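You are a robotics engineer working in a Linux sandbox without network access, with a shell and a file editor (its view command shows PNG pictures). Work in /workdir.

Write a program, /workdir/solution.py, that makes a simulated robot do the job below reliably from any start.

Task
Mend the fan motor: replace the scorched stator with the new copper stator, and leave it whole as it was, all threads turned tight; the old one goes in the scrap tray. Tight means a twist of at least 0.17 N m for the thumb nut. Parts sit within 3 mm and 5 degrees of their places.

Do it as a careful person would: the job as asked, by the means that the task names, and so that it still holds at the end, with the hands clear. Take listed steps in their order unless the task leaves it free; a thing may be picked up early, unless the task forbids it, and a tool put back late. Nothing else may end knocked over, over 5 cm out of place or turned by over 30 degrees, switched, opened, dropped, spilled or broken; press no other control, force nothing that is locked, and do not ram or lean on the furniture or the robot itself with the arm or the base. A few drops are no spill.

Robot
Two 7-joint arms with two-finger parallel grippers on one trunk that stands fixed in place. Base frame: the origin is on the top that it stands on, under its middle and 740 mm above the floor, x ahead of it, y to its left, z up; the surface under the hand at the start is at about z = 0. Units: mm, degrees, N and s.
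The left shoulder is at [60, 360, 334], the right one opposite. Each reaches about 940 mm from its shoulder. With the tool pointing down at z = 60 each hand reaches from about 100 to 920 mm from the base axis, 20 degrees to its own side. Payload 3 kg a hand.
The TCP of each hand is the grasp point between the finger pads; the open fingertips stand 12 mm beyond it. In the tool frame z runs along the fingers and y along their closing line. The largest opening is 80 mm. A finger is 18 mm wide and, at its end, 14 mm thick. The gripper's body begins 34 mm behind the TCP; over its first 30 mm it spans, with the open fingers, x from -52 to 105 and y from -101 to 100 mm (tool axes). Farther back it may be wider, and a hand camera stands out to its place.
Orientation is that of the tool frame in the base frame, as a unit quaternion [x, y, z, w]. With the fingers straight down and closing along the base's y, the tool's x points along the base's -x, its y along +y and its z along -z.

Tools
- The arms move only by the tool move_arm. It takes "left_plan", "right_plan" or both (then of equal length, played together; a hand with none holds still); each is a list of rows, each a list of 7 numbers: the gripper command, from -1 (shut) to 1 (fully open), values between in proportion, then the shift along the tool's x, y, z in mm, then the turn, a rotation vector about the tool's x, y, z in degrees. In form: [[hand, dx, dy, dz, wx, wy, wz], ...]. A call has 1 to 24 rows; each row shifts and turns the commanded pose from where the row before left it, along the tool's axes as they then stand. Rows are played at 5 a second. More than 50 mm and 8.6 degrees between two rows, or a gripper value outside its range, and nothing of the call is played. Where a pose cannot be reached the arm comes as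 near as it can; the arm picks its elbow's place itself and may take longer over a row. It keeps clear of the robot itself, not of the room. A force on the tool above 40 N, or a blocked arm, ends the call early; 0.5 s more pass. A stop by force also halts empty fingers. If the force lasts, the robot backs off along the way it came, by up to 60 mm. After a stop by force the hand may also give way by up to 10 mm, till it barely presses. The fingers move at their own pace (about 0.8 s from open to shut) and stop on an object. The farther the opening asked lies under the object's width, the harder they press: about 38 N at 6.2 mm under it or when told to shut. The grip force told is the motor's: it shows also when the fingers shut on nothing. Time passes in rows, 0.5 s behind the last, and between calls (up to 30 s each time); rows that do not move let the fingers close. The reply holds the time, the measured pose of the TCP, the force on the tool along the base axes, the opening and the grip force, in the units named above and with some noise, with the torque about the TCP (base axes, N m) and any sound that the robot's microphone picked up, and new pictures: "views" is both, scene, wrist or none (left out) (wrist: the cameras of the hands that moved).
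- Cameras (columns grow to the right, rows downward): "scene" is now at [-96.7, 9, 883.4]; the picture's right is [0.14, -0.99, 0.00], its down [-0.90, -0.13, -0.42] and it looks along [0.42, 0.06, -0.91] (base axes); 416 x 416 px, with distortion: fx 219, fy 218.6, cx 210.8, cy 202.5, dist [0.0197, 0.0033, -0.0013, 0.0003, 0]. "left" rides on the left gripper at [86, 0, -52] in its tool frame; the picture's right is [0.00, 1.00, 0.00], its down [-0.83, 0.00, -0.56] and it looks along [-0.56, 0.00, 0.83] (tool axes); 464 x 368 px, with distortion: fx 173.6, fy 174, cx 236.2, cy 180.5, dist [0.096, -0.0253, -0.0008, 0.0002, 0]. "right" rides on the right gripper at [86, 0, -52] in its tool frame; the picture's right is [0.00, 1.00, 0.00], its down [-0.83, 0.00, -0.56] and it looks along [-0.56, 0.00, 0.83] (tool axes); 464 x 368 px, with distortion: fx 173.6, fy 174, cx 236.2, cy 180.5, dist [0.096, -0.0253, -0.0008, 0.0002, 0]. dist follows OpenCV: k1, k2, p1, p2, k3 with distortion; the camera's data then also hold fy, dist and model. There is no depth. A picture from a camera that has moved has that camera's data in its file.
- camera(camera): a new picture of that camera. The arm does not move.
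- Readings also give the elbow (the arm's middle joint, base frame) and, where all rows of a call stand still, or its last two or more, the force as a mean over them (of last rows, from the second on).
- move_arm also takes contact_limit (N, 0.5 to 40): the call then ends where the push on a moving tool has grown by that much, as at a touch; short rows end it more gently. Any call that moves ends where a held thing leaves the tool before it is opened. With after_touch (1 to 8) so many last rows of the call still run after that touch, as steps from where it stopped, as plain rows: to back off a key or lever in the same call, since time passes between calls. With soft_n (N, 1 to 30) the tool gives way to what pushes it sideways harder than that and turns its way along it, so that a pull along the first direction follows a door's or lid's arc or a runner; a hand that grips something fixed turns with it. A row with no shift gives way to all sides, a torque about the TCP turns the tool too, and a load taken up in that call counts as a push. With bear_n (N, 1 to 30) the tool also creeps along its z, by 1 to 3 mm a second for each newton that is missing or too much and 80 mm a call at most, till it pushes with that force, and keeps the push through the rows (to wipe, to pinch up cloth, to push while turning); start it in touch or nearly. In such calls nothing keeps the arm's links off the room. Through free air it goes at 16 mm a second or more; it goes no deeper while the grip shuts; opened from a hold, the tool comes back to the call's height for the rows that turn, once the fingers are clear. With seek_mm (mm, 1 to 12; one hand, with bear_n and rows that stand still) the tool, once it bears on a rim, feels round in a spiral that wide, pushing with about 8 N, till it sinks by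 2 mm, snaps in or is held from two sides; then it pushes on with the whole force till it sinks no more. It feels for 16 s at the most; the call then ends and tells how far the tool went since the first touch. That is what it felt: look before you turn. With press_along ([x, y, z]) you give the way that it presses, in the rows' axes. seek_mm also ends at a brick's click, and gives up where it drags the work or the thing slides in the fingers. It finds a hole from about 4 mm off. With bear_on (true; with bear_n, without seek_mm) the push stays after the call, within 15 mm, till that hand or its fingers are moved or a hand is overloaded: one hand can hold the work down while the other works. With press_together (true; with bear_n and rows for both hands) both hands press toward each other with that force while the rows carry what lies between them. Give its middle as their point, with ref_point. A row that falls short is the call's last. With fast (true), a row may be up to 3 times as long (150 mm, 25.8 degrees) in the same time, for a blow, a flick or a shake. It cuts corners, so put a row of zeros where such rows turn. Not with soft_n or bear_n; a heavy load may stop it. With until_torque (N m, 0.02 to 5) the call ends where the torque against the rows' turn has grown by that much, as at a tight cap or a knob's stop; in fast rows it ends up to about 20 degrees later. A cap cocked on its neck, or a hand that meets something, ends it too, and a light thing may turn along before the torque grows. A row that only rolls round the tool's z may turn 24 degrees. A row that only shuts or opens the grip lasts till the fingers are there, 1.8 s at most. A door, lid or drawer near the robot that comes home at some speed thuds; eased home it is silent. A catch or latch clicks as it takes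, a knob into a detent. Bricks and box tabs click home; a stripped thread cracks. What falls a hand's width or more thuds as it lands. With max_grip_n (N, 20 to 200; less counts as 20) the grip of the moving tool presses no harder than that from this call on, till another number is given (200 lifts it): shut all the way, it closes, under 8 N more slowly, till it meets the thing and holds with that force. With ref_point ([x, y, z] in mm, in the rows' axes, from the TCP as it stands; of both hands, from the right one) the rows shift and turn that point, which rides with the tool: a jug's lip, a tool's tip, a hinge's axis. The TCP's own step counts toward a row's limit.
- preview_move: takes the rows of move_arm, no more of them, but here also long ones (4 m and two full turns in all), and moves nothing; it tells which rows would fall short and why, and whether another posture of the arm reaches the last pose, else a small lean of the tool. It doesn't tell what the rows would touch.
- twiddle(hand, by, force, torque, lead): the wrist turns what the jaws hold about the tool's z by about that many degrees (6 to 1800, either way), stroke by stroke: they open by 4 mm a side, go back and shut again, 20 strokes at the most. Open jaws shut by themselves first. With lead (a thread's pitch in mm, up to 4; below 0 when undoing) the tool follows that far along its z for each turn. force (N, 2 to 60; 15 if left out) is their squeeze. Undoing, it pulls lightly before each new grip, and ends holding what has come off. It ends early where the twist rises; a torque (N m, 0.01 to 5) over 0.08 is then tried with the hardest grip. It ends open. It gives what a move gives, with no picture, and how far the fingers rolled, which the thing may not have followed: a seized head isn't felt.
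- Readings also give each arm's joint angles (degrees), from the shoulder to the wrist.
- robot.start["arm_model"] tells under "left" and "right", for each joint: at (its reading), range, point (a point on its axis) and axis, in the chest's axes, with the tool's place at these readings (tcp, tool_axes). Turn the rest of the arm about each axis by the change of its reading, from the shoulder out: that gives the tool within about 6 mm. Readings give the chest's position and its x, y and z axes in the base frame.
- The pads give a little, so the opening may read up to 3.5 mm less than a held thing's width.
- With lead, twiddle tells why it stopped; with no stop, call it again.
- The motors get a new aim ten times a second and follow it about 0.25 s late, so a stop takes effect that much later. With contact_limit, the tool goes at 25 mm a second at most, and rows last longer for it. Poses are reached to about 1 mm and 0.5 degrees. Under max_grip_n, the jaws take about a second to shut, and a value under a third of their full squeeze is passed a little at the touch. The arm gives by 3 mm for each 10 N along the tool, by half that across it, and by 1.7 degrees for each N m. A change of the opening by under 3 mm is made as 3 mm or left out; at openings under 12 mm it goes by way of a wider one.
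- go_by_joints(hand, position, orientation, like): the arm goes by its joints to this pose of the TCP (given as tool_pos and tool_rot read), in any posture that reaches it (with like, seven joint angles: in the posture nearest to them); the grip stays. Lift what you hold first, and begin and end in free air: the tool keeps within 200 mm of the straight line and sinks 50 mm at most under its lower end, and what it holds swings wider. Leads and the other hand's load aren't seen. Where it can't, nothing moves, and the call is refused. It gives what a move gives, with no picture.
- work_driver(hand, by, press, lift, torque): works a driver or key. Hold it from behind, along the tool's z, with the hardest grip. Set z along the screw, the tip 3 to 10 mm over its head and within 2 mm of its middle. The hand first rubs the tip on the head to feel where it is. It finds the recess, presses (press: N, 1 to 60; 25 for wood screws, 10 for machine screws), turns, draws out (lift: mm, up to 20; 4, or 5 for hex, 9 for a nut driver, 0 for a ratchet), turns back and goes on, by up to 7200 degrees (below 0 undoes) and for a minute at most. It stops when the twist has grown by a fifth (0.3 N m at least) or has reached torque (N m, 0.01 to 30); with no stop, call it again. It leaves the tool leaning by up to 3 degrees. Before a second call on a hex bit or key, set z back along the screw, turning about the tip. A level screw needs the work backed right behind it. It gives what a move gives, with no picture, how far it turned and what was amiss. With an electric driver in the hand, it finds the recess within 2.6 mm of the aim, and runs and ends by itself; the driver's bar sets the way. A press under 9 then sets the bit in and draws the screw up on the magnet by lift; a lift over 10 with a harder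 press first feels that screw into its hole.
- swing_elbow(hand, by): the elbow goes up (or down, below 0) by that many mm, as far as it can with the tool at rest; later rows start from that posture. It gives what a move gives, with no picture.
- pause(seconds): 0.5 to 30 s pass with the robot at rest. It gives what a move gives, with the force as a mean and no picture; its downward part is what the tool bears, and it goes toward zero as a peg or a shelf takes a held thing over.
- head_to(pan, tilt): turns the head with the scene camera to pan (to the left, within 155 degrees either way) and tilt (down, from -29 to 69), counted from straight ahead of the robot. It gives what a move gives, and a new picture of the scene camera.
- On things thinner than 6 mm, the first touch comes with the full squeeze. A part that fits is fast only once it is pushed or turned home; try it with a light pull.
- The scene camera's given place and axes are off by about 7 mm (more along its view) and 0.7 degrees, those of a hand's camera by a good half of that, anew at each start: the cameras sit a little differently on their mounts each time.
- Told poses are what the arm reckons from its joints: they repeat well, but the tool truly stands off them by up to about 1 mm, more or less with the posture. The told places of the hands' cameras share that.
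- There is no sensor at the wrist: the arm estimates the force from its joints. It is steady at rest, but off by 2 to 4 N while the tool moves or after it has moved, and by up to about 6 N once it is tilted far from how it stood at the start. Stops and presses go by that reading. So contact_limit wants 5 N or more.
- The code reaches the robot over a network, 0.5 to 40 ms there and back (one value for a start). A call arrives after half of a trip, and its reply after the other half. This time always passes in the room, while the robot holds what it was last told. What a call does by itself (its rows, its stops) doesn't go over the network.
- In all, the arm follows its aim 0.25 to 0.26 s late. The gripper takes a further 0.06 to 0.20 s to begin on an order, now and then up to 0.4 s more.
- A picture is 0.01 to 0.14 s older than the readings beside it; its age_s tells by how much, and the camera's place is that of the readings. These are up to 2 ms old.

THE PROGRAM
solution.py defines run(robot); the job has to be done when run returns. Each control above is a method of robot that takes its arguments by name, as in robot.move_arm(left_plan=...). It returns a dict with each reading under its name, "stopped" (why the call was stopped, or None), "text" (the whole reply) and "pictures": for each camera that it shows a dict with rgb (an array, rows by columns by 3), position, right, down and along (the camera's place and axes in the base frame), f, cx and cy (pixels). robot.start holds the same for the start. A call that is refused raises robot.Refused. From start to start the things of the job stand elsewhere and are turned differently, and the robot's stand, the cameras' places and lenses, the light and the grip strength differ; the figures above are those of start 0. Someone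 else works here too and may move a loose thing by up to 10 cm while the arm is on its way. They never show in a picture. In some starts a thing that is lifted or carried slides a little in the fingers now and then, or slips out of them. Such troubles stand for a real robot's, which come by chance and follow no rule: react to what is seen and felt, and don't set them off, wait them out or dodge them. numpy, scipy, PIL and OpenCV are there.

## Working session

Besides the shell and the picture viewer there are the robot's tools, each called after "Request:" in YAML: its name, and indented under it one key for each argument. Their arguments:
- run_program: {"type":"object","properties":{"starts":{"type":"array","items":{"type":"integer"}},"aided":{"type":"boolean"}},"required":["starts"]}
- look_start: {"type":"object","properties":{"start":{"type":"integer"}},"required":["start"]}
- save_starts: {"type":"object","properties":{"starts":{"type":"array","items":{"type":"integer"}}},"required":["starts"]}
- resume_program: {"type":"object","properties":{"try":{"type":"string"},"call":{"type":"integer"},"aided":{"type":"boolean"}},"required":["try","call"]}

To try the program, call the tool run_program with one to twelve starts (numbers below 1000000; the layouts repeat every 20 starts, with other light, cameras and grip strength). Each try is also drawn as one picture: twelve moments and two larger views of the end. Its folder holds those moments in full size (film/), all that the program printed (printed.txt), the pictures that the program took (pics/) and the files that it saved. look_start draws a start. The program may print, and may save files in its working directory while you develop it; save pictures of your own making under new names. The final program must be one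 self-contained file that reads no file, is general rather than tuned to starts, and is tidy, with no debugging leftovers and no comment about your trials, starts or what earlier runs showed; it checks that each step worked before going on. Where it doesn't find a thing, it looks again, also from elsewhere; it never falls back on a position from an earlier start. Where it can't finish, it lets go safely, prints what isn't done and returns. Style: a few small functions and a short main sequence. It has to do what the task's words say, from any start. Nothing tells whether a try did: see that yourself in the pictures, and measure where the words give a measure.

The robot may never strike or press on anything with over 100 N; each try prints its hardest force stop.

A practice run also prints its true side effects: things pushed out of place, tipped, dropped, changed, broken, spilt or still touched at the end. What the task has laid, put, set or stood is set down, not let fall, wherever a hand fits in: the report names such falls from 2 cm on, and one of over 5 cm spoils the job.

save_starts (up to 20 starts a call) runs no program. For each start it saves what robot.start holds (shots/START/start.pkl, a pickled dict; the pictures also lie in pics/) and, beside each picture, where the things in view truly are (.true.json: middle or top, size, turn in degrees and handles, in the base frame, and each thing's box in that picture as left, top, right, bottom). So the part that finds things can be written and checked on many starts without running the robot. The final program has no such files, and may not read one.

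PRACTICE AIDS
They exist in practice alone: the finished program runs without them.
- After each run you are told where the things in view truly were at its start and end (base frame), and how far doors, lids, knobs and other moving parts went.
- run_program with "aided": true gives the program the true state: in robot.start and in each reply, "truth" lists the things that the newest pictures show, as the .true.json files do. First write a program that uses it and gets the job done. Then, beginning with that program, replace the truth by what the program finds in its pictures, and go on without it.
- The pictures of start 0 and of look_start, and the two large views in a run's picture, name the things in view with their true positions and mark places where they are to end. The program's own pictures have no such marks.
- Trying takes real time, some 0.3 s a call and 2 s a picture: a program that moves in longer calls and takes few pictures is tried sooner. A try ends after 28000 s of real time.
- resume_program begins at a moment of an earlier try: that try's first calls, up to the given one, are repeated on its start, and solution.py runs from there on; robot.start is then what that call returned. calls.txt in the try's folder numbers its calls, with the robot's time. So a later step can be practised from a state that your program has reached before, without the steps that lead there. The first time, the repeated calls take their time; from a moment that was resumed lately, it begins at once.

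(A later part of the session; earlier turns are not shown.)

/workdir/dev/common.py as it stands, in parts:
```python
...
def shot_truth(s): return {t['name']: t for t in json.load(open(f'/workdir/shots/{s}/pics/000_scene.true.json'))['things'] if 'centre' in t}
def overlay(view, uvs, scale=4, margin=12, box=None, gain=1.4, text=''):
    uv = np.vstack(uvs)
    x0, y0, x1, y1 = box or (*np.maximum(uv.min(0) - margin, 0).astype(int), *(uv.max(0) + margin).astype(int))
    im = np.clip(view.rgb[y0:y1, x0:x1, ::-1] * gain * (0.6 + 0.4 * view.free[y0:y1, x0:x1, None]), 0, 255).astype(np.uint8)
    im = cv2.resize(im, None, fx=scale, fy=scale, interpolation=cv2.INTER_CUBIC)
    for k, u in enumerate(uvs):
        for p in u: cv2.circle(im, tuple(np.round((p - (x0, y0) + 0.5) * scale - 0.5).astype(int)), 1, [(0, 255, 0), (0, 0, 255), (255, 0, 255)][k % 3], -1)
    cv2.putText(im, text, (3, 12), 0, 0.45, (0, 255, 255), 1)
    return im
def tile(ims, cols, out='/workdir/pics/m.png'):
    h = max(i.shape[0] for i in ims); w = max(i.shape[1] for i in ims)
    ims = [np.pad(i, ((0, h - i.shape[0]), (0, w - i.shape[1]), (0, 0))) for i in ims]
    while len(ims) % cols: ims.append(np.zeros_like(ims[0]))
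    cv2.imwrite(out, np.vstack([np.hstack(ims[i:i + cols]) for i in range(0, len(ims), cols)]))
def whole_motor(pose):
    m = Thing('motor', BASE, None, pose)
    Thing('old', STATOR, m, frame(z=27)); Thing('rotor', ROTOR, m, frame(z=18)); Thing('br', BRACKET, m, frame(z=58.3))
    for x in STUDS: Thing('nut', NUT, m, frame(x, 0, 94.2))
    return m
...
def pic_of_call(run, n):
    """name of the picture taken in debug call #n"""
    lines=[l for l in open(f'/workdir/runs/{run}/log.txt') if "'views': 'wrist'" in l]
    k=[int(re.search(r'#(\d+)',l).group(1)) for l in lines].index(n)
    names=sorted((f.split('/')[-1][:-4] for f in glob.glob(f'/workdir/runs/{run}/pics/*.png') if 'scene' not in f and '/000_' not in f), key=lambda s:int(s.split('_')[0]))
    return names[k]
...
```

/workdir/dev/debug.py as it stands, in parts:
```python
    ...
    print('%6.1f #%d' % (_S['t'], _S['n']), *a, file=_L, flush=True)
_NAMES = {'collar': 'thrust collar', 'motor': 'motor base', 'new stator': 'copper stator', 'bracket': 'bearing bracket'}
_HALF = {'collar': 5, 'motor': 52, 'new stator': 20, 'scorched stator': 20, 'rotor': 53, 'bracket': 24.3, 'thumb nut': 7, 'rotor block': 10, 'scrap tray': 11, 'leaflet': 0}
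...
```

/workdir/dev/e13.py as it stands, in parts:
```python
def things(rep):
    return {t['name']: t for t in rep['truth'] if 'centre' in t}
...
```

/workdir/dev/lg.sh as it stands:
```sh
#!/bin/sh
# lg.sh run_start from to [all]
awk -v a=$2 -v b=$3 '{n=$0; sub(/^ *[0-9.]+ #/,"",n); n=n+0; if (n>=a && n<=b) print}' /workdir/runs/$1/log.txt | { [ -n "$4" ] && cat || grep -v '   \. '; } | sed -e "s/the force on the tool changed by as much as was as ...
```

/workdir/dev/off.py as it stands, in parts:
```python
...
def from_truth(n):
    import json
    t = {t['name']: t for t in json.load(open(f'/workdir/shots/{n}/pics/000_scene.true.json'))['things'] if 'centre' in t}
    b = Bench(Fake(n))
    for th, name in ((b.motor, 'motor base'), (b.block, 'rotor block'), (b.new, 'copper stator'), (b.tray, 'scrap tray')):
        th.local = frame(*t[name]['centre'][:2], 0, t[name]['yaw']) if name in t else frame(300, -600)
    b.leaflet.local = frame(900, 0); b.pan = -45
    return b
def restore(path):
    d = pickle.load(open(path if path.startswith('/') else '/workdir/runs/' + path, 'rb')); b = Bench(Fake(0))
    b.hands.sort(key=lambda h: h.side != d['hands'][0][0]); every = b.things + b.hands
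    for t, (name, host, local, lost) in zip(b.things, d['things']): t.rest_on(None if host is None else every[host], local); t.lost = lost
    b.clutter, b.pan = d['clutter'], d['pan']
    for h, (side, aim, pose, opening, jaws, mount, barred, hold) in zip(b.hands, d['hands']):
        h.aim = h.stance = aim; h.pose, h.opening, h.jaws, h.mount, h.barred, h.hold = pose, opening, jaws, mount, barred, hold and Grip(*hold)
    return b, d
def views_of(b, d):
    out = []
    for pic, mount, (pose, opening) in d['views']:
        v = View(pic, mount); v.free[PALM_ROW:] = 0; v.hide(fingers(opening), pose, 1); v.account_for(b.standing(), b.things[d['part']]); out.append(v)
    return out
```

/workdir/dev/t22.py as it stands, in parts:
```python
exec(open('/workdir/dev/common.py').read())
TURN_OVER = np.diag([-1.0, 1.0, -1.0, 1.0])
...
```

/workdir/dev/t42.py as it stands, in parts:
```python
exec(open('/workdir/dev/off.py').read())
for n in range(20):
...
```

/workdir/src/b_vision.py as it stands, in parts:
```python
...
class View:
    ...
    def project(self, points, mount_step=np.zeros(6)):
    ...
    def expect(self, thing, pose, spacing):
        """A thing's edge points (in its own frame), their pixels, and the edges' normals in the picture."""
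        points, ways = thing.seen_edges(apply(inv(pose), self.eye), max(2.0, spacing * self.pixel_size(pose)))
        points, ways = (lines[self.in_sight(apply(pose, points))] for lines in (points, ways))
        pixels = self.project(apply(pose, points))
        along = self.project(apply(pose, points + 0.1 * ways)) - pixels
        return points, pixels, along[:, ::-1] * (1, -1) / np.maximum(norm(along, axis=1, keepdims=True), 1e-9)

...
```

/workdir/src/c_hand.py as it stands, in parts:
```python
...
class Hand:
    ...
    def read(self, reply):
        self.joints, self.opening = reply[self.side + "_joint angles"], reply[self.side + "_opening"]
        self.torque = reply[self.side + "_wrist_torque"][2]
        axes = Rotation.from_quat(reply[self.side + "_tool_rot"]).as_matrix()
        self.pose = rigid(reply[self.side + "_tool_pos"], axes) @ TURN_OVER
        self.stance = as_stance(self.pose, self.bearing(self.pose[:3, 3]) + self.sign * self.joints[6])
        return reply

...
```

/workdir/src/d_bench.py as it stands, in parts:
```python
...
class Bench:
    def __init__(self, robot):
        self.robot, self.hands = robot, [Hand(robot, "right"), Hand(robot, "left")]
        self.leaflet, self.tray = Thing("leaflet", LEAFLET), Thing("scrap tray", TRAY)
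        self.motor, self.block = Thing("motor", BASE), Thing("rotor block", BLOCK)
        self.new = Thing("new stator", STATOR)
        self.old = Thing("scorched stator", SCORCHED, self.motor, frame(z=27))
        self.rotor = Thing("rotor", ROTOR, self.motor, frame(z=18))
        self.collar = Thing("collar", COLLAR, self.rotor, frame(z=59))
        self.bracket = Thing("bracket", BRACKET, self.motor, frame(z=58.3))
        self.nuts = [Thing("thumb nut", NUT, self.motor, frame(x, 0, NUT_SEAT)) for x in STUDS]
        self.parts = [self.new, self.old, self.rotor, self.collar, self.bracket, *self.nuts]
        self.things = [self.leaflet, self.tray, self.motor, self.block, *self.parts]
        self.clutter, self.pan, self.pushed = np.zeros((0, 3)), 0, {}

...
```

```bash
cd /workdir && dev/lg.sh 032_start2 0 2000 | grep -A8 "INJECT rotor" | grep -v spot | cut -c1-150; dev/lg.sh 032_start4 0 2000 | grep -v 'spot\|inhand\|range' | grep -B9 -A6 "did not close" | cut -c1-150;  dev/lg.sh 032_start19 0 2000 | grep -A10 "INJECT" | grep -v spot | cut -c1-150; dev/lg.sh 032_start12 0 2000 | grep -v 'spot\|inhand\|range\|locate' | grep -A30 "INJECT" | cut -c1-150 | head -24; dev/lg.sh 032_start11 535 565 | cut -c1-150
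```

```text
 696.6 #365 INJECT rotor
 704.9 #371 PRINT Trying again: the rotor slipped out of the fingers.
 737.2 #383 LOST rotor at [-168.0 46.0 31.0]
 765.6 #398 locate rotor 4 70 None [403.8 101.8 11.6 -63.9 -0.0 78.0] fit 0.19 err [ 37.2 43. -69.4] yaw 0.0 tilt 29
 809.6 #413 locate rotor 4 70 None [176.4 41.4 11.0 179.4 -0.0 78.0] fit 0.13 err [-143. 57.2 -70. ] yaw 0.0 tilt 29
 850.0 #428 locate rotor 4 70 None [103.8 408.2 11.1 31.0 0.0 78.0] fit 0.09 err [-189.4 327.8 -69.9] yaw 0.0 tilt 29
 888.7 #443 locate rotor 4 70 None [477.2 198.3 11.0 3.7 -0.0 78.0] fit 0.21 err [160.5 110.6 -69.9] yaw 0.0 tilt 29
1447.7 #676 FOUND thumb nut None [108.0 84.0 5.0] tilt 16 fit 0.52 err [-2.5 1.1 -5.1] yaw 0.0 tilt 90
1485.2 #683 ODD thumb nut 23 [386.0 -51.0 14.0 65.0 -4.0 -1.0] o 13.9 rest 0
1500.0 #693 lower True [ 0.2 0.2 -0.4 -0. 0. -0. ]
1502.3 #695 LOST thumb nut at [48.0 -143.0 -1.0]
1524.2 #707 locate thumb nut 4 70 None [195.7 92.3 0.4 -167.6 0.0 0.0] fit 0.55 err [-3.3 -2.7 -3.6] yaw 0.0 tilt 90
1524.2 #707 locate thumb nut 4 25 None [195.7 92.3 0.4 -168.1 0.0 0.0] fit 0.55 err [-3.3 -2.7 -3.6] yaw 0.0 tilt 90
1524.2 #707 FOUND thumb nut None [49.0 -147.0 6.0] tilt 0 fit 0.55 err [-3.3 -2.7 -3.6] yaw 0.0 tilt 90
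1571.2 #726 lower True [ 0.4 0.7 3. -0.1 0.1 0.1]
1577.1 #730 PRINT Trying again: the right hand has no room at [369. 124.].
1606.2 #745 PRINT Trying again: the fingers did not close on the thumb nut.
1631.8 #754 LOST thumb nut at [-47.0 -1.0 99.0]
1651.2 #763 locate thumb nut 4 70 None [463.2 51.7 -0.4 -120.1 -25.2 12.5] fit 0.41 err [ 2.4 -3. -7.2] yaw 0.0 tilt 126
1686.7 #772 locate thumb nut 4 70 None [466.5 49.3 -1.3 169.4 27.4 25.5] fit 0.42 err [ 3.2 -5.2 -8.7] yaw 0.0 tilt 126
1720.4 #781 locate thumb nut 4 70 None [347.1 142.3 11.4 163.5 0.0 90.0] fit 0.09 err [-111.9 91.1 -1.6] yaw 0.0 tilt 126
1753.2 #790 locate thumb nut 4 70 None [464.2 57.3 0.0 74.2 -0.0 -0.0] fit 0.37 err [ 3.2 -0.7 -6. ] yaw 0.0 tilt 126
1788.5 #799 locate thumb nut 4 70 None [465.2 57.3 -0.0 112.7 -0.0 -0.0] fit 0.09 err [ 4.2 -0.7 -6. ] yaw 0.0 tilt 126
 292.7 #225 INJECT thumb nut
 302.4 #231 PRINT Trying again: the thumb nut slipped out of the fingers.
 320.5 #238 LOST thumb nut at [179.0 -1.0 15.0]
 344.3 #250 locate thumb nut 4 70 motor [-1.9 131.8 94.4 -6.5 -0.0 0.0] fit 0.03 err [-21.9 -4.2 -0.6] yaw 0.0 tilt 0
 386.5 #265 locate thumb nut 4 70 None [343.3 295.0 6.5 -90.6 0.0 54.0] fit 0.11 err [244.6 173. -90.4] yaw 0.0 tilt 0
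 424.3 #277 locate thumb nut 4 70 None [228.2 -46.5 8.4 0.2 -0.0 54.0] fit 0.12 err [ 135.3 -174.2 -88.5] yaw 0.0 tilt 0
 472.7 #297 locate thumb nut 4 70 None [47.6 163.7 12.5 -172.7 0.0 90.0] fit 0.08 err [ 26.7 34.7 -89.5] yaw 0.0 tilt 0
 511.4 #309 locate thumb nut 4 70 None [237.8 -163.9 6.1 -3.5 0.0 54.0] fit 0.11 err [ 144.5 -291.6 -90.8] yaw 0.0 tilt 0
 555.1 #324 locate thumb nut 4 70 None [303.9 272.0 6.4 161.9 -0.0 54.0] fit 0.07 err [212.7 155.4 -90.4] yaw 0.0 tilt 0
 590.2 #333 locate thumb nut 4 70 None [296.2 347.3 11.9 5.2 -31.9 -77.9] fit 0.16 err [201.8 232.1 -87.8] yaw 0.0 tilt 0
 625.5 #342 locate thumb nut 4 70 None [297.2 -82.1 3.8 -89.3 -0.0 54.0] fit 0.12 err [ 198.5 -204.2 -93.1] yaw 0.0 tilt 0
 342.6 #212 INJECT bracket
 351.5 #218 PRINT Trying again: the bracket slipped out of the fingers.
 371.9 #225 LOST bracket at [182.0 69.0 15.0]
 424.9 #245 FOUND bracket None [-7.0 77.0 24.0] tilt 180 fit 0.56 err [-0.1 1.6 -0.9] yaw 0.2 tilt 180
 457.6 #252 ODD bracket 8 [429.0 76.0 36.0 186.0 -0.0 -0.0] o 8.1 rest 174
 470.9 #261 lower True [ 0.6 0.7 1.9 0.3 -0. 0.4]
 472.9 #263 LOST bracket at [240.0 100.0 50.0]
 497.7 #276 FOUND bracket None [243.0 103.0 24.0] tilt 180 fit 0.60 err [ 0.6 0.7 -0.9] yaw 0.2 tilt 180
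 535.3 #283 ODD bracket 8 [472.0 -218.0 40.0 120.0 -35.0 -0.0] o 8.1 rest 87
 553.9 #293 lower True [ 0.3 0.5 0.2 -0.4 -0.2 -0.1]
 556.0 #295 LOST bracket at [257.0 120.0 18.0]
 576.7 #307 FOUND bracket None [240.0 102.0 20.0] tilt 90 fit 0.54 err [ 0.5 1.4 -0.5] yaw 0.5 tilt 90
 615.2 #317 ODD bracket 8 [488.0 -225.0 19.0 149.0 5.0 0.0] o 8.1 rest 84
 623.9 #326 lower True [-0.1 0.1 3. -0.1 -0. -0.2]
 626.2 #328 LOST bracket at [257.0 120.0 17.0]
 645.9 #337 FOUND bracket None [241.0 102.0 20.0] tilt 90 fit 0.54 err [ 0.4 1.5 -0.4] yaw -0.2 tilt 90
 684.9 #347 ODD bracket 8 [488.0 -226.0 20.0 150.0 5.0 -0.0] o 8.1 rest 84
 693.8 #356 lower True [-0.1 -0.4 2.6 0.1 -0.2 -0. ]
 696.0 #358 LOST bracket at [257.0 120.0 17.0]
 719.1 #370 FOUND bracket None [242.0 103.0 20.0] tilt 90 fit 0.54 err [ 0.4 1.2 -0.4] yaw -0.1 tilt 90
 755.2 #380 ODD bracket 8 [490.0 -227.0 20.0 150.0 5.0 -0.0] o 8.1 rest 84
 763.9 #389 lower True [ 0.1 0. 2.5 -0.1 0.1 -0.2]
 766.2 #391 LOST bracket at [257.0 120.0 17.0]
 785.7 #400 FOUND bracket None [242.0 103.0 20.0] tilt 90 fit 0.52 err [-0.1 1.6 -0.4] yaw -0.1 tilt 90
1009.4 #537 pick_out motor True [0.61] [ 311.2 102.4 -0.4 -102.7 0. 0. ] err [ 1.2 1.4 -0.4] yaw 0.3 tilt 0
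1009.4 #538 PRINT Trying again: the right hand has no room at [322. 149.].
1032.7 #542 range [-10. 225.]
1040.3 #546 spot motor False [0. 0.04] [ 311.2 102.4 -0.4 -102.7] err [ 1.2 1.4 -0.4] yaw 0.3 tilt 0
1052.8 #550 pick_out motor True [0.6] [ 311.1 102.3 -0.5 -102.7 0. 0. ] err [ 1.1 1.3 -0.5] yaw 0.3 tilt 0
1052.8 #551 PRINT Trying again: the right hand has no room at [322. 149.].
1075.6 #555 range [-10. 225.]
1083.1 #559 spot motor False [0. 0.07] [ 311.1 102.3 -0.5 -102.7] err [ 1.1 1.3 -0.5] yaw 0.3 tilt 0
1096.0 #563 pick_out motor True [0.61] [ 311.2 102.3 -0.4 -102.6 0. 0. ] err [ 1.2 1.3 -0.4] yaw 0.4 tilt 0
1096.0 #564 PRINT Trying again: the right hand has no room at [322. 149.].
```

```bash
cd /workdir && cat > dev/shw.py <<'E'
# shw.py dump [x y z] : shows the views of a locate dump round the true or a given place
exec(open('/workdir/dev/off.py').read())
import glob
src = open('/workdir/dev/common.py').read(); exec(src[src.index('def overlay'):src.index('def whole_motor')])
NAMES = {'collar': 'thrust collar', 'motor': 'motor base', 'new stator': 'copper stator', 'bracket': 'bearing bracket'}
def crops(path, place, half=45, scale=3, pose=None):
    b, d = restore(path); out = []
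    for v in views_of(b, d)[:4]:
        c = v.project(np.array([place], float))[0].astype(int); c = np.clip(c, half, (464 - half, 368 - half))
        uv = [v.expect(b.things[d['part']], pose, 2.0)[1]] if pose is not None else [np.zeros((1, 2))]
        out.append(overlay(v, uv, scale, box=(c[0] - half, c[1] - half, c[0] + half, c[1] + half)))
    return out
E
ls runs/032_start2/loc* runs/032_start4/loc* runs/032_start19/loc* | grep '_03[89]\|_06[67]\|_07[06]\|_02[59]\|_040' | tr '\n' ' '; cat > dev/t43.py <<'E'
exec(open('/workdir/dev/shw.py').read())
ims = crops('032_start2/loc70_0398.pkl', (326, 27, 78), 55, 3) + crops('032_start4/loc70_0707.pkl', (199, 95, 11), 27, 6) + crops('032_start4/loc70_0763.pkl', (461, 58, 13), 27, 6) + crops('032_start19/loc70_0297.pkl', (20, 136, 102), 41, 4)
tile(ims, 4)
E
python3 dev/t43.py
```

```text
runs/032_start19/loc70_0250.pkl runs/032_start19/loc70_0297.pkl runs/032_start19/loc70_0385.pkl runs/032_start19/loc70_0399.pkl runs/032_start19/loc70_0667.pkl runs/032_start19/loc70_0769.pkl runs/032_start2/loc70_0398.pkl runs/032_start2/loc70_0666.pkl runs/032_start2/loc70_0675.pkl runs/032_start2/loc70_0701.pkl runs/032_start2/loc70_0764.pkl runs/032_start4/loc25_0381.pkl runs/032_start4/loc25_0676.pkl runs/032_start4/loc25_0707.pkl runs/032_start4/loc70_0381.pkl runs/032_start4/loc70_0676.pkl runs/032_start4/loc70_0707.pkl runs/032_start4/loc70_0763.pkl 
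```

View /workdir/pics/m.png

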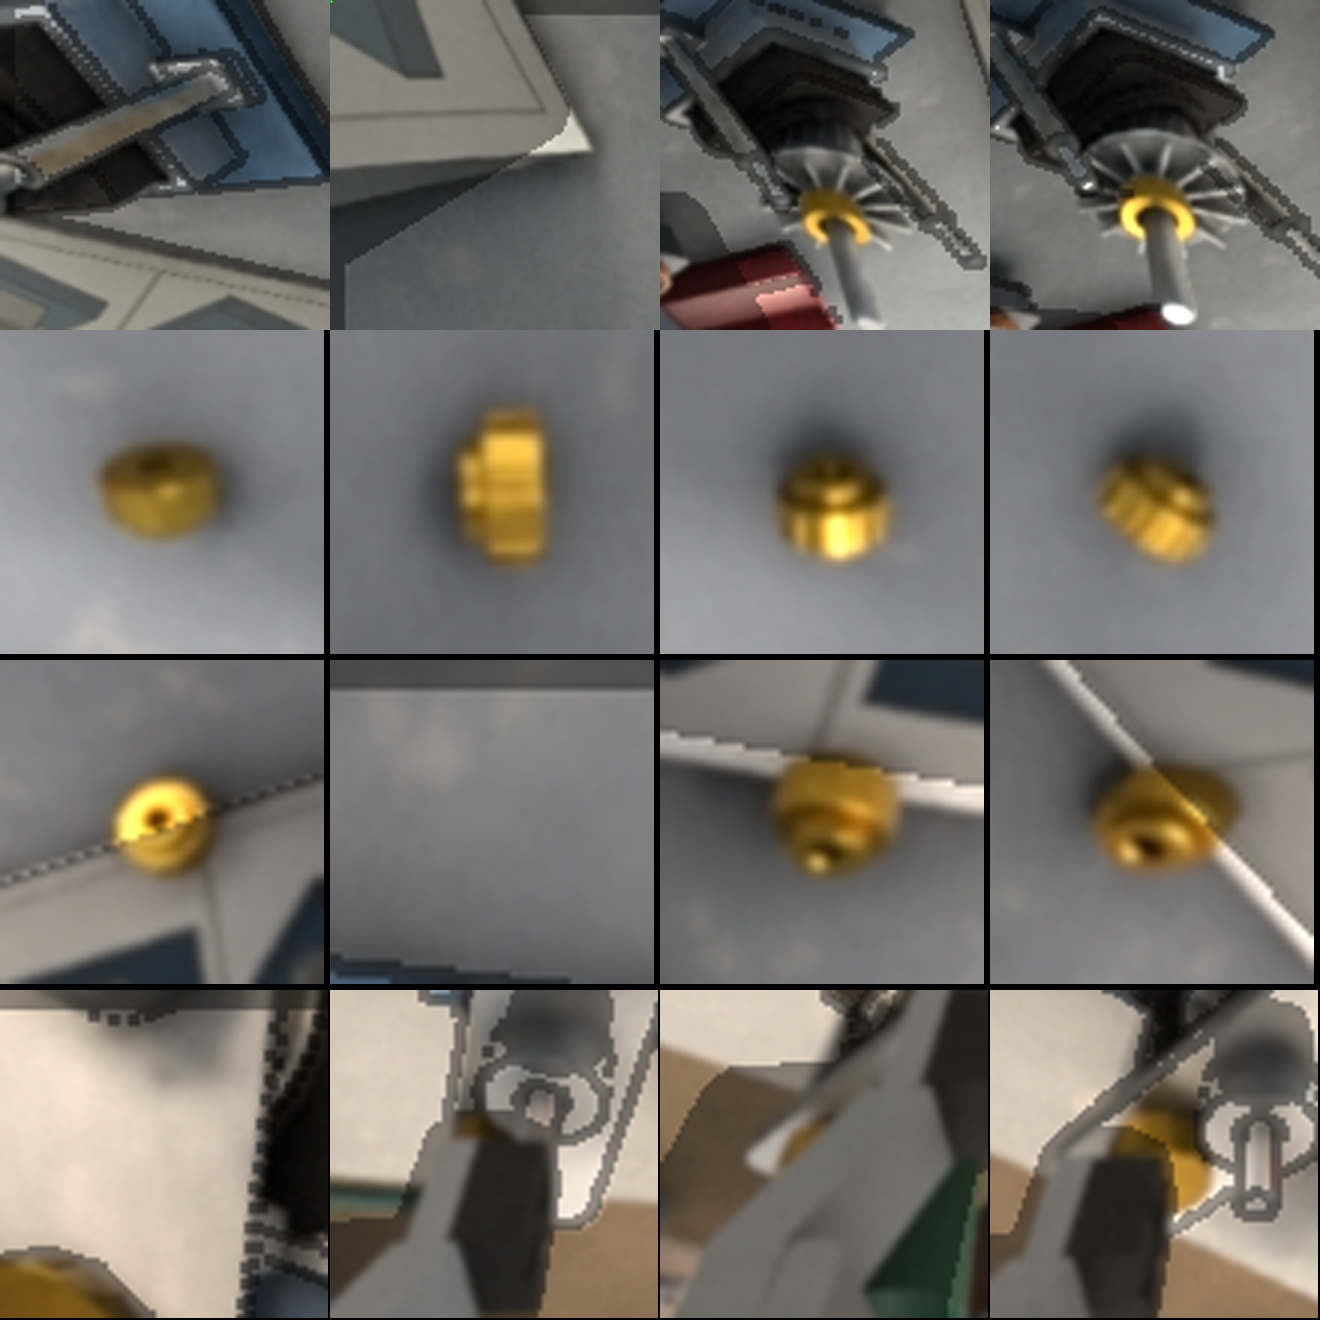

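```bash
cd /workdir && W=140 dev/lg.sh 032_start11 543 547 all; for s in 4 6 16; do dev/lg.sh 032_start$s 0 2000 | grep -v 'spot\|inhand\|range\|locate\|LOST' | grep -A9 "INJECT rotor" | cut -c1-130; echo; done; grep -h 'stopped in' runs/032_start11/log.txt | grep -v 'as much as was asked' | cut -c1-260; cat > dev/t44.py <<'E'
exec(open('/workdir/dev/common.py').read())
n = pic_of_call('032_start11', 546); im = cv2.imread(f'/workdir/runs/032_start11/pics/{n}.png'); cv2.imwrite('/workdir/pics/m.png', im)
E
python3 dev/t44.py
```

```text
1038.2 #544 r move 24 [312.5 125.2 167.4 -154.8 0.2 -0.2] o 34.4 F [0.2 0.4 -0.1] Tz -0.22 q [56 13 6 127 -2 38 -141] 
1039.5 #545 r move 4 [321.1 149.7 167.5 -134.7 0.1 -0.5] o 34.4 F [0.3 -0.5 -0.1] Tz 0.04 q [53 17 9 122 -3 40 -160] 
1040.3 #546 r move 1 pic [320.6 149.8 167.4 -134.7 0.1 -0.5] o 34.4 F [0.9 -0.1 0.6] Tz 0.02 q [53 17 9 122 -3 40 -160] 
1040.3 #546 spot motor False [0. 0.04] [ 311.2 102.4 -0.4 -102.7] err [ 1.2 1.4 -0.4] yaw 0.3 tilt 0
1043.3 #547 r move 5 cl [320.7 149.3 187.4 -134.7 0.1 -0.5] o 34.4 F [-0.5 0.4 -0.4] Tz -0.03 q [53 15 9 122 -3 43 -160] 
 551.0 #289 INJECT rotor
 560.5 #295 PRINT Trying again: the rotor slipped out of the fingers.
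 644.7 #328 FOUND rotor None [-80.0 -71.0 20.0] tilt 78 fit 0.56 err [ 0. -1.5 -1.7] yaw 0.0 tilt 78
 723.4 #346 FOUND collar None [-2.0 -58.0 4.0] tilt 0 fit 0.84 err [-0.1 -1. -1.1] yaw 0.0 tilt 180
 764.9 #353 ODD rotor 8 [300.0 148.0 38.0 88.0 -14.0 -30.0] o 7.1 rest 0
 778.4 #364 lower True [-0.1 0.2 0.5 -0.1 -0.1 -0.3]
 805.4 #381 FOUND rotor None [-69.0 -161.0 53.0] tilt 0 fit 0.46 err [ 0.6 -1.1 0.6] yaw 0.0 tilt 0
 805.4 #381 NOGRIP collar
 805.4 #381 NOGRIP collar
 854.4 #400 lower True [-0.1 0.4 -0.2 -0. 0.1 -0. ]

 639.3 #323 INJECT rotor
 646.3 #329 PRINT Trying again: the rotor slipped out of the fingers.
 678.5 #342 FOUND rotor motor [-0.0 0.0 71.0] tilt 0 fit 0.56 err [ 0.6 -0.4 0.4] yaw 0.0 tilt 0
 725.1 #350 FOUND collar rotor [0.0 0.0 82.0] tilt 0 fit 0.46 err [ 0.6 -0.4 0.4] yaw 0.0 tilt 0
 776.4 #368 lower True [-0.3 -0. 0. -0.2 -0. 0. ]
 779.4 #371 STEP scrap ['scorched stator'] cpu 163
 806.0 #390 lower True [-0.2 0.3 3.9 0.1 0.1 0.1]
 808.8 #393 STEP fit ['new stator' 'motor' 27.0 180] cpu 163
 817.6 #399 PRINT Trying again: the new stator is not where it was.
 891.6 #424 FOUND new stator None [177.0 -26.0 18.0] tilt 0 fit 0.67 err [ 1.2 -0.4 -1.3] yaw -0.1 tilt 0


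 125.1 #69    . r move 10 {'until_torque': 0.22} [322.3, 152.4, 113.7, 13.9, 0.1, -0.1] o 22.5 F [0.5, 1.5, 1.1] Tz -0.07 q [57, 23, 5, 121, -4, 34, 51] ['stopped in row 3 (right hand): the torque grew by the amount asked; the commanded pose is now the measure
 130.3 #74    . r move 10 {'until_torque': 0.22} [321.3, 153.3, 113.6, 105.0, -0.1, 0.1] o 21.4 F [0.6, -0.4, 1.1] Tz -0.23 q [39, 25, 23, 121, -16, 35, -30] ['stopped in row 6 (right hand): the torque grew by the amount asked; the commanded pose is now the me
 238.5 #143    . r move 10 {'until_torque': 0.22} [300.6, 55.6, 113.5, -169.1, 0.1, 0.2] o 21.4 F [0.3, -0.2, 0.9] Tz -0.3 q [-14, 38, 70, 136, -57, 44, -91] ['stopped in row 10 (right hand): the torque grew by the amount asked; the commanded pose is now the m
 245.4 #148    . r move 10 {'until_torque': 0.22} [300.4, 56.1, 112.9, 91.6, 0.4, -0.2] o 21.6 F [-0.6, 0.6, 1.4] Tz -0.18 q [0, 23, 57, 138, -38, 33, -4] ['stopped in row 6 (right hand): the torque grew by the amount asked; the commanded pose is now the measu
 267.3 #163    . r move 10 {'until_torque': 0.22} [300.0, 55.2, 115.0, 22.3, 0.0, 0.0] o 21.4 F [1.6, 0.3, 0.2] Tz -0.14 q [11, 17, 45, 140, -24, 29, 55] ['stopped in row 3 (right hand): the torque grew by the amount asked; the commanded pose is now the measur
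 294.9 #183    . r move 10 {'until_torque': 0.22} [300.8, 54.6, 117.6, -10.6, 0.1, -0.0] o 22.9 F [-0.7, 0.2, 0.4] Tz -0.05 q [18, 14, 38, 141, -18, 28, 83] ['stopped in row 2 (right hand): the torque grew by the amount asked; the commanded pose is now the mea
 298.9 #188    . r move 10 {'until_torque': 0.22} [300.2, 54.7, 116.9, -8.9, 0.2, -0.0] o 22.9 F [-0.8, 1.3, 1.6] Tz -0.16 q [19, 14, 37, 141, -18, 28, 81] ['stopped in row 2 (right hand): the torque grew by the amount asked; the commanded pose is now the meas
 860.2 #444    . r move 16 {'contact_limit': 7.0} [308.4, 92.7, 53.8, 77.5, 0.1, 0.2] o 55.9 F [-0.2, 1.2, -2.0] Tz -0.13 q [77, 25, -14, 132, 16, 23, -28] ['stopped in row 16 (right hand): the force on the tool passed its limit at 40 N (the readings are from 
```

View /workdir/pics/m.png

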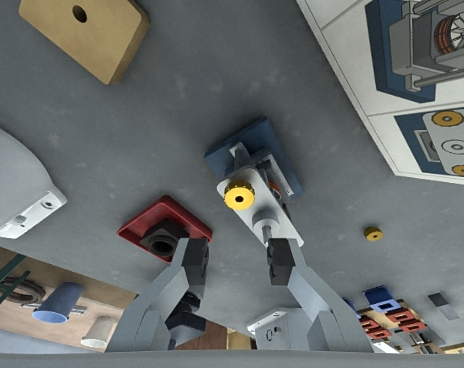

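```bash
cd /workdir && wc -l src/*.py && cat src/a_shapes.py
```

```text
  245 src/a_shapes.py
  305 src/b_vision.py
  167 src/c_hand.py
  352 src/d_bench.py
  488 src/e_job.py
 1557 total
"""Mend the fan motor: take it apart, swap its stator and put it together again.

Lengths are in mm and angles in degrees. A pose is a 4 x 4 matrix; a stance is a hand's x, y, z, yaw,
pitch and roll. A hand's own frame has z up, away from the fingertips, and its camera on the -x side.
"""
from collections import namedtuple
from contextlib import suppress
from functools import cached_property, lru_cache
from itertools import product

import cv2
import numpy as np
from numpy.linalg import inv, norm
from scipy.ndimage import maximum_filter1d
from scipy.spatial.transform import Rotation


class Setback(Exception):
    """A step did not work; it may be tried again."""


class OutOfReach(Setback):
    """An arm fell short of where it was to go."""


# ------------------------------------------------------------------ geometry

def frame(x=0.0, y=0.0, z=0.0, yaw=0.0, pitch=0.0, roll=0.0):
    return rigid((x, y, z), Rotation.from_euler("ZYX", (yaw, pitch, roll), degrees=True).as_matrix())


def rigid(position, axes):
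    pose = np.tile(np.eye(4), (*np.shape(axes)[:-2], 1, 1))
    pose[..., :3, 3], pose[..., :3, :3] = position, axes
    return pose


def nudge(step):
    """The pose that shifts by step[:3] and turns by the rotation vector step[3:]."""
    return rigid(step[..., :3], Rotation.from_rotvec(step[..., 3:], degrees=True).as_matrix())


def as_step(pose):
    return np.r_[pose[:3, 3], Rotation.from_matrix(pose[:3, :3]).as_rotvec(degrees=True)]


def as_stance(pose, near_yaw=0.0):
    yaw, pitch, roll = Rotation.from_matrix(pose[:3, :3]).as_euler("ZYX", degrees=True)
    return np.r_[pose[:3, 3], near_yaw + wrap(yaw - near_yaw), pitch, roll]


def apply(pose, points):
    """The points as a pose places them; for a stack of poses, a stack of such points."""
    return points @ pose[..., :3, :3].swapaxes(-1, -2) + (pose[:, None, :3, 3] if pose.ndim > 2 else pose[:3, 3])


def tilt_of(pose):
    return np.degrees(np.arccos(np.clip(pose[..., 2, 2], -1, 1)))


def spun(pose, yaw):
    """The pose turned about the vertical through its origin."""
    return rigid(pose[:3, 3], frame(yaw=yaw)[:3, :3] @ pose[:3, :3])


def raised(stance, height):
    return stance + (0, 0, height, 0, 0, 0)


def wrap(angle, period=360.0):
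    return (angle + period / 2) % period - period / 2


# A shape is a tuple of upright prisms with rounded corners. A "hole" is cut out of those before it,
# and a "blunt" prism takes up room but shows no sharp edges.
Prism = namedtuple("Prism", "length width corner z0 z1 x y sort", defaults=(0.0, 0.0, "sharp"))


def disc(diameter, z0, z1, x=0.0, y=0.0, sort="sharp"):
    return Prism(diameter, diameter, diameter / 2, z0, z1, x, y, sort)


def outline(prism, spacing):
    """Points round a prism and their outward normals, seen from above."""
    a, b, r = prism.length / 2 - prism.corner, prism.width / 2 - prism.corner, prism.corner
    n = max(int(1.6 * r / spacing), 3 if a + b == 0 else int(r > 1))
    points, normals = [], []
    for k, (sx, sy) in enumerate(((1, 1), (-1, 1), (-1, -1), (1, -1))):
        turn = (k + (np.arange(n) + 0.5) / max(n, 1)) * np.pi / 2
        arc = np.c_[np.cos(turn), np.sin(turn)]
        start, side = np.array([sx * a, sy * b]), np.array([-(sx + sy) * a, (sx - sy) * b])
        out = np.array([sx - sy, sx + sy]) / 2
        m = int(norm(side) / spacing)
        points += [start + r * arc, start + r * out + np.outer((np.arange(m) + 0.5) / max(m, 1), side)]
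        normals += [arc, np.tile(out, (m, 1))]
    return np.vstack(points) + (prism.x, prism.y), np.vstack(normals)


def outside(prism, points):
    """How far points lie outside a prism (below 0: inside)."""
    dx = np.maximum(np.abs(points[..., 0] - prism.x) - (prism.length / 2 - prism.corner), 0)
    dy = np.maximum(np.abs(points[..., 1] - prism.y) - (prism.width / 2 - prism.corner), 0)
    dz = np.abs(points[..., 2] - (prism.z0 + prism.z1) / 2) - (prism.z1 - prism.z0) / 2
    return np.maximum(np.sqrt(dx * dx + dy * dy) - prism.corner, dz)


def gaps(shape, points):
    return np.min([outside(prism, points) for prism in shape], axis=0)


def filled(shape, points):
    solid = np.zeros(points.shape[:-1], bool)
    for prism in shape:
        solid = solid & (outside(prism, points) > 0.2) if prism.sort == "hole" else solid | (outside(prism, points) < -0.2)
    return solid


@lru_cache(maxsize=None)
def skin(shape, spacing=3.5):
    """Points all over the outside of a shape."""
    points, rise = [], min(10, 3 * spacing)
    for prism in shape:
        rim = outline(prism, spacing)[0]
        x, y = np.meshgrid(*(np.arange(low, high, spacing) for low, high in zip(rim.min(0), rim.max(0))))
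        face = np.c_[x.ravel(), y.ravel(), np.full(x.size, (prism.z0 + prism.z1) / 2)]
        face = face[outside(prism, face) < 0, :2]
        layers = [(rim, z) for z in np.linspace(prism.z0, prism.z1, 2 + int((prism.z1 - prism.z0) / rise))]
        points += [np.c_[xy, np.full(len(xy), z)] for xy, z in layers + [(face, prism.z0), (face, prism.z1)]]
    points = np.vstack(points)
    return points[filled(shape, points[:, None] + list(product((-0.6, 0.6), repeat=3))).any(1)]


def middle_of(shape):
    return np.array([0, 0, max(prism.z1 for prism in shape) / 2])


def edges(shape, eye, spacing):
    """Points and directions of a shape's rims, and of its sides as they stand out for an eye."""
    points, ways = [], []
    for prism in (prism for prism in shape if prism.sort != "blunt"):
        rim, normal = outline(prism, spacing)
        for z in (prism.z0, prism.z1):
            points.append(np.c_[rim, np.full(len(rim), z)])
            ways.append(np.c_[-normal[:, 1], normal[:, 0], np.zeros(len(rim))])
        rim, ahead = outline(prism, 0.5)[0], np.array([prism.x, prism.y]) - eye[:2]
        bearing = np.arctan2((rim - eye[:2]) @ (-ahead[1], ahead[0]), (rim - eye[:2]) @ ahead)
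        z = np.arange(prism.z0 + spacing / 2, prism.z1 - 1, spacing)
        if prism.sort == "sharp" and np.ptp(bearing) < 2.5:
            for k in (bearing.argmin(), bearing.argmax()):
                points.append(np.c_[np.tile(rim[k], (len(z), 1)), z])
                ways.append(np.tile((0.0, 0.0, 1.0), (len(z), 1)))
    return np.vstack(points), np.vstack(ways)


# ------------------------------------------------------------------ the things of the job

# Each shape stands on z = 0 and looks the same when turned by its period (0: it is round). A grip is a pose
# of the hand on it and the width that the jaws then read; pinches are further grips for when it has fallen.
# Rolled about its x it can rest at each of its tilts, and settles there if let go within its sway of them.
Kind = namedtuple("Kind", "shape colour period grip pinches tilts sway", defaults=(None, (), (0,), 0))
Grip = namedtuple("Grip", "pose width")
STUDS = (-48.0, 48.0)
NUT_SEAT, NUT_FREE = 94.2, 100.8  # the height of a thumb nut when it is tight, and when it leaves the thread
BASE = Kind((Prism(124, 92, 2, 0, 15.3), *(Prism(23, 18, 0.5, 15.3, 21, x) for x in (-44.5, 44.5)),
             Prism(66.8, 66.8, 1, 15.3, 40), Prism(57.6, 57.6, 0.5, 35, 40, sort="hole"),
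             disc(47.5, 15.3, 35, sort="hole"), disc(20, 15.3, 24), disc(9, 15.3, 24, sort="hole"),
             *(disc(10.3, 21, 88, x) for x in STUDS), *(disc(6, 88, 104, x) for x in STUDS)),
            "blue", 180, Grip(frame(z=108), 26))
STATOR = Kind((disc(47, 0, 39.5, sort="blunt"), Prism(56, 56, 5.6, 9.2, 31.7)), "copper", 90,
              Grip(frame(-10, 0, 27), 56), tuple(Grip(frame(z=z), 56) for z in (20, 27)), (0, 90), 15)
SCORCHED = STATOR._replace(colour="black")
ROTOR = Kind((disc(7.5, 0, 19), disc(30.4, 19, 39.7), disc(13.5, 39.7, 59), disc(44, 50, 51.5), disc(7.5, 59, 106)),
             "grey", 0, Grip(frame(z=86), 8), tuple(Grip(frame(z=z), 8) for z in (74, 86, 96)), (0, 78))
COLLAR = Kind((disc(17.5, 0, 10.5), disc(8.8, 0, 10.5, sort="hole")), "brass", 0,
              Grip(frame(z=13.5), 17.5), (Grip(frame(z=5), 17.5), Grip(frame(z=8), 17.5)), (0, 90), 24)
BRACKET = Kind((*(Prism(8, 19, 0.5, 0, 30, x) for x in (-29, 29)), Prism(120, 40, 8.3, 30, 36), disc(26, 36, 48.5),
                disc(10, 30, 48.5, sort="hole"), *(disc(7.6, 30, 36, x, sort="hole") for x in STUDS)), "grey", 180,
               Grip(frame(z=35.5), 40),
               (Grip(frame(z=46, yaw=90), 26), *(Grip(frame(x, 0, 12, yaw=90), 8) for x in (-29, 29))), (0, 90, 180), 6)
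NUT = Kind((disc(16, 0, 5.2), disc(23.6, 5.2, 14.2), disc(6.5, 0, 14.2, sort="hole")), "brass", 0,
           Grip(frame(z=16), 23), (Grip(frame(z=8), 23), Grip(frame(z=11), 23)), (0, 54, 90, 180), 21)
BLOCK = Kind((Prism(70.2, 70.2, 3.5, 0, 20), disc(9.4, 2, 20, sort="hole")), "tan", 90, Grip(frame(z=18), 70))
TRAY = Kind((Prism(115, 115, 3, 0, 22), Prism(109, 109, 1, 4, 22, sort="hole")), "red", 90, Grip(frame(0, 56, 20), 3))
LEAFLET = Kind((Prism(420, 304, 1, -1, 0),), "cream", 360, tilts=(60.5,))


class Thing:
    """A thing that rests on the table, or on a host (another thing or a hand) with which it moves."""

    def __init__(self, name, kind, host=None, local=np.eye(4)):
        self.name, self.kind, self.host, self.riders, self.lost = name, kind, None, [], False
        self.rest_on(host, local)

    def rest_on(self, host, local):
        if self.host:
            self.host.riders.remove(self)
        if host:
            host.riders.append(self)
        self.host, self.local = host, local

    def lose(self):
        """Notes that this thing, and what rode on it, has to be looked for."""
        for member in self.members():
            member.rest_on(None, member.pose)
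            member.lost = True

    @property
    def pose(self):
        return self.host.pose @ self.local if self.host else self.local

    @property
    def root(self):
        return self.host.root if isinstance(self.host, Thing) else self

    @property
    def radius(self):
        return norm(skin(self.kind.shape)[:, :2], axis=1).max()

    @property
    def middle(self):
        return apply(self.pose, middle_of(self.kind.shape))

    def members(self):
        return [self] + [member for rider in self.riders for member in rider.members()]

    def skin(self, spacing=3.5):
        return np.vstack([apply(member.pose, skin(member.kind.shape, spacing)) for member in self.members()])

    def grounded(self, pose):
        """The pose, raised or lowered till the thing rests on the table."""
        return frame(z=-apply(pose, skin(self.kind.shape))[:, 2].min()) @ pose

    def seen_edges(self, eye, spacing):
        """The edges of this thing and its riders that an eye sees, all in this thing's frame."""
        places = {member: inv(self.pose) @ member.pose for member in self.root.members()}
        found = [(places[member], *edges(member.kind.shape, apply(inv(places[member]), eye), spacing))
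                 for member in self.members()]
        points = np.vstack([apply(place, points) for place, points, _ in found])
        ways = np.vstack([ways @ place[:3, :3].T for place, _, ways in found])
        for steps in (np.r_[1.0, 2.0, 4.0], np.r_[3.0, 5:12, 12:100:2.5]):
            sight = (eye - points) / norm(eye - points, axis=1, keepdims=True)
            rays = points[:, None] + sight[:, None] * steps[:, None]
            hidden = [filled(member.kind.shape, apply(inv(place), rays)).any(1) for member, place in places.items()]
            points, ways = points[~np.any(hidden, axis=0)], ways[~np.any(hidden, axis=0)]
        return points, ways
```

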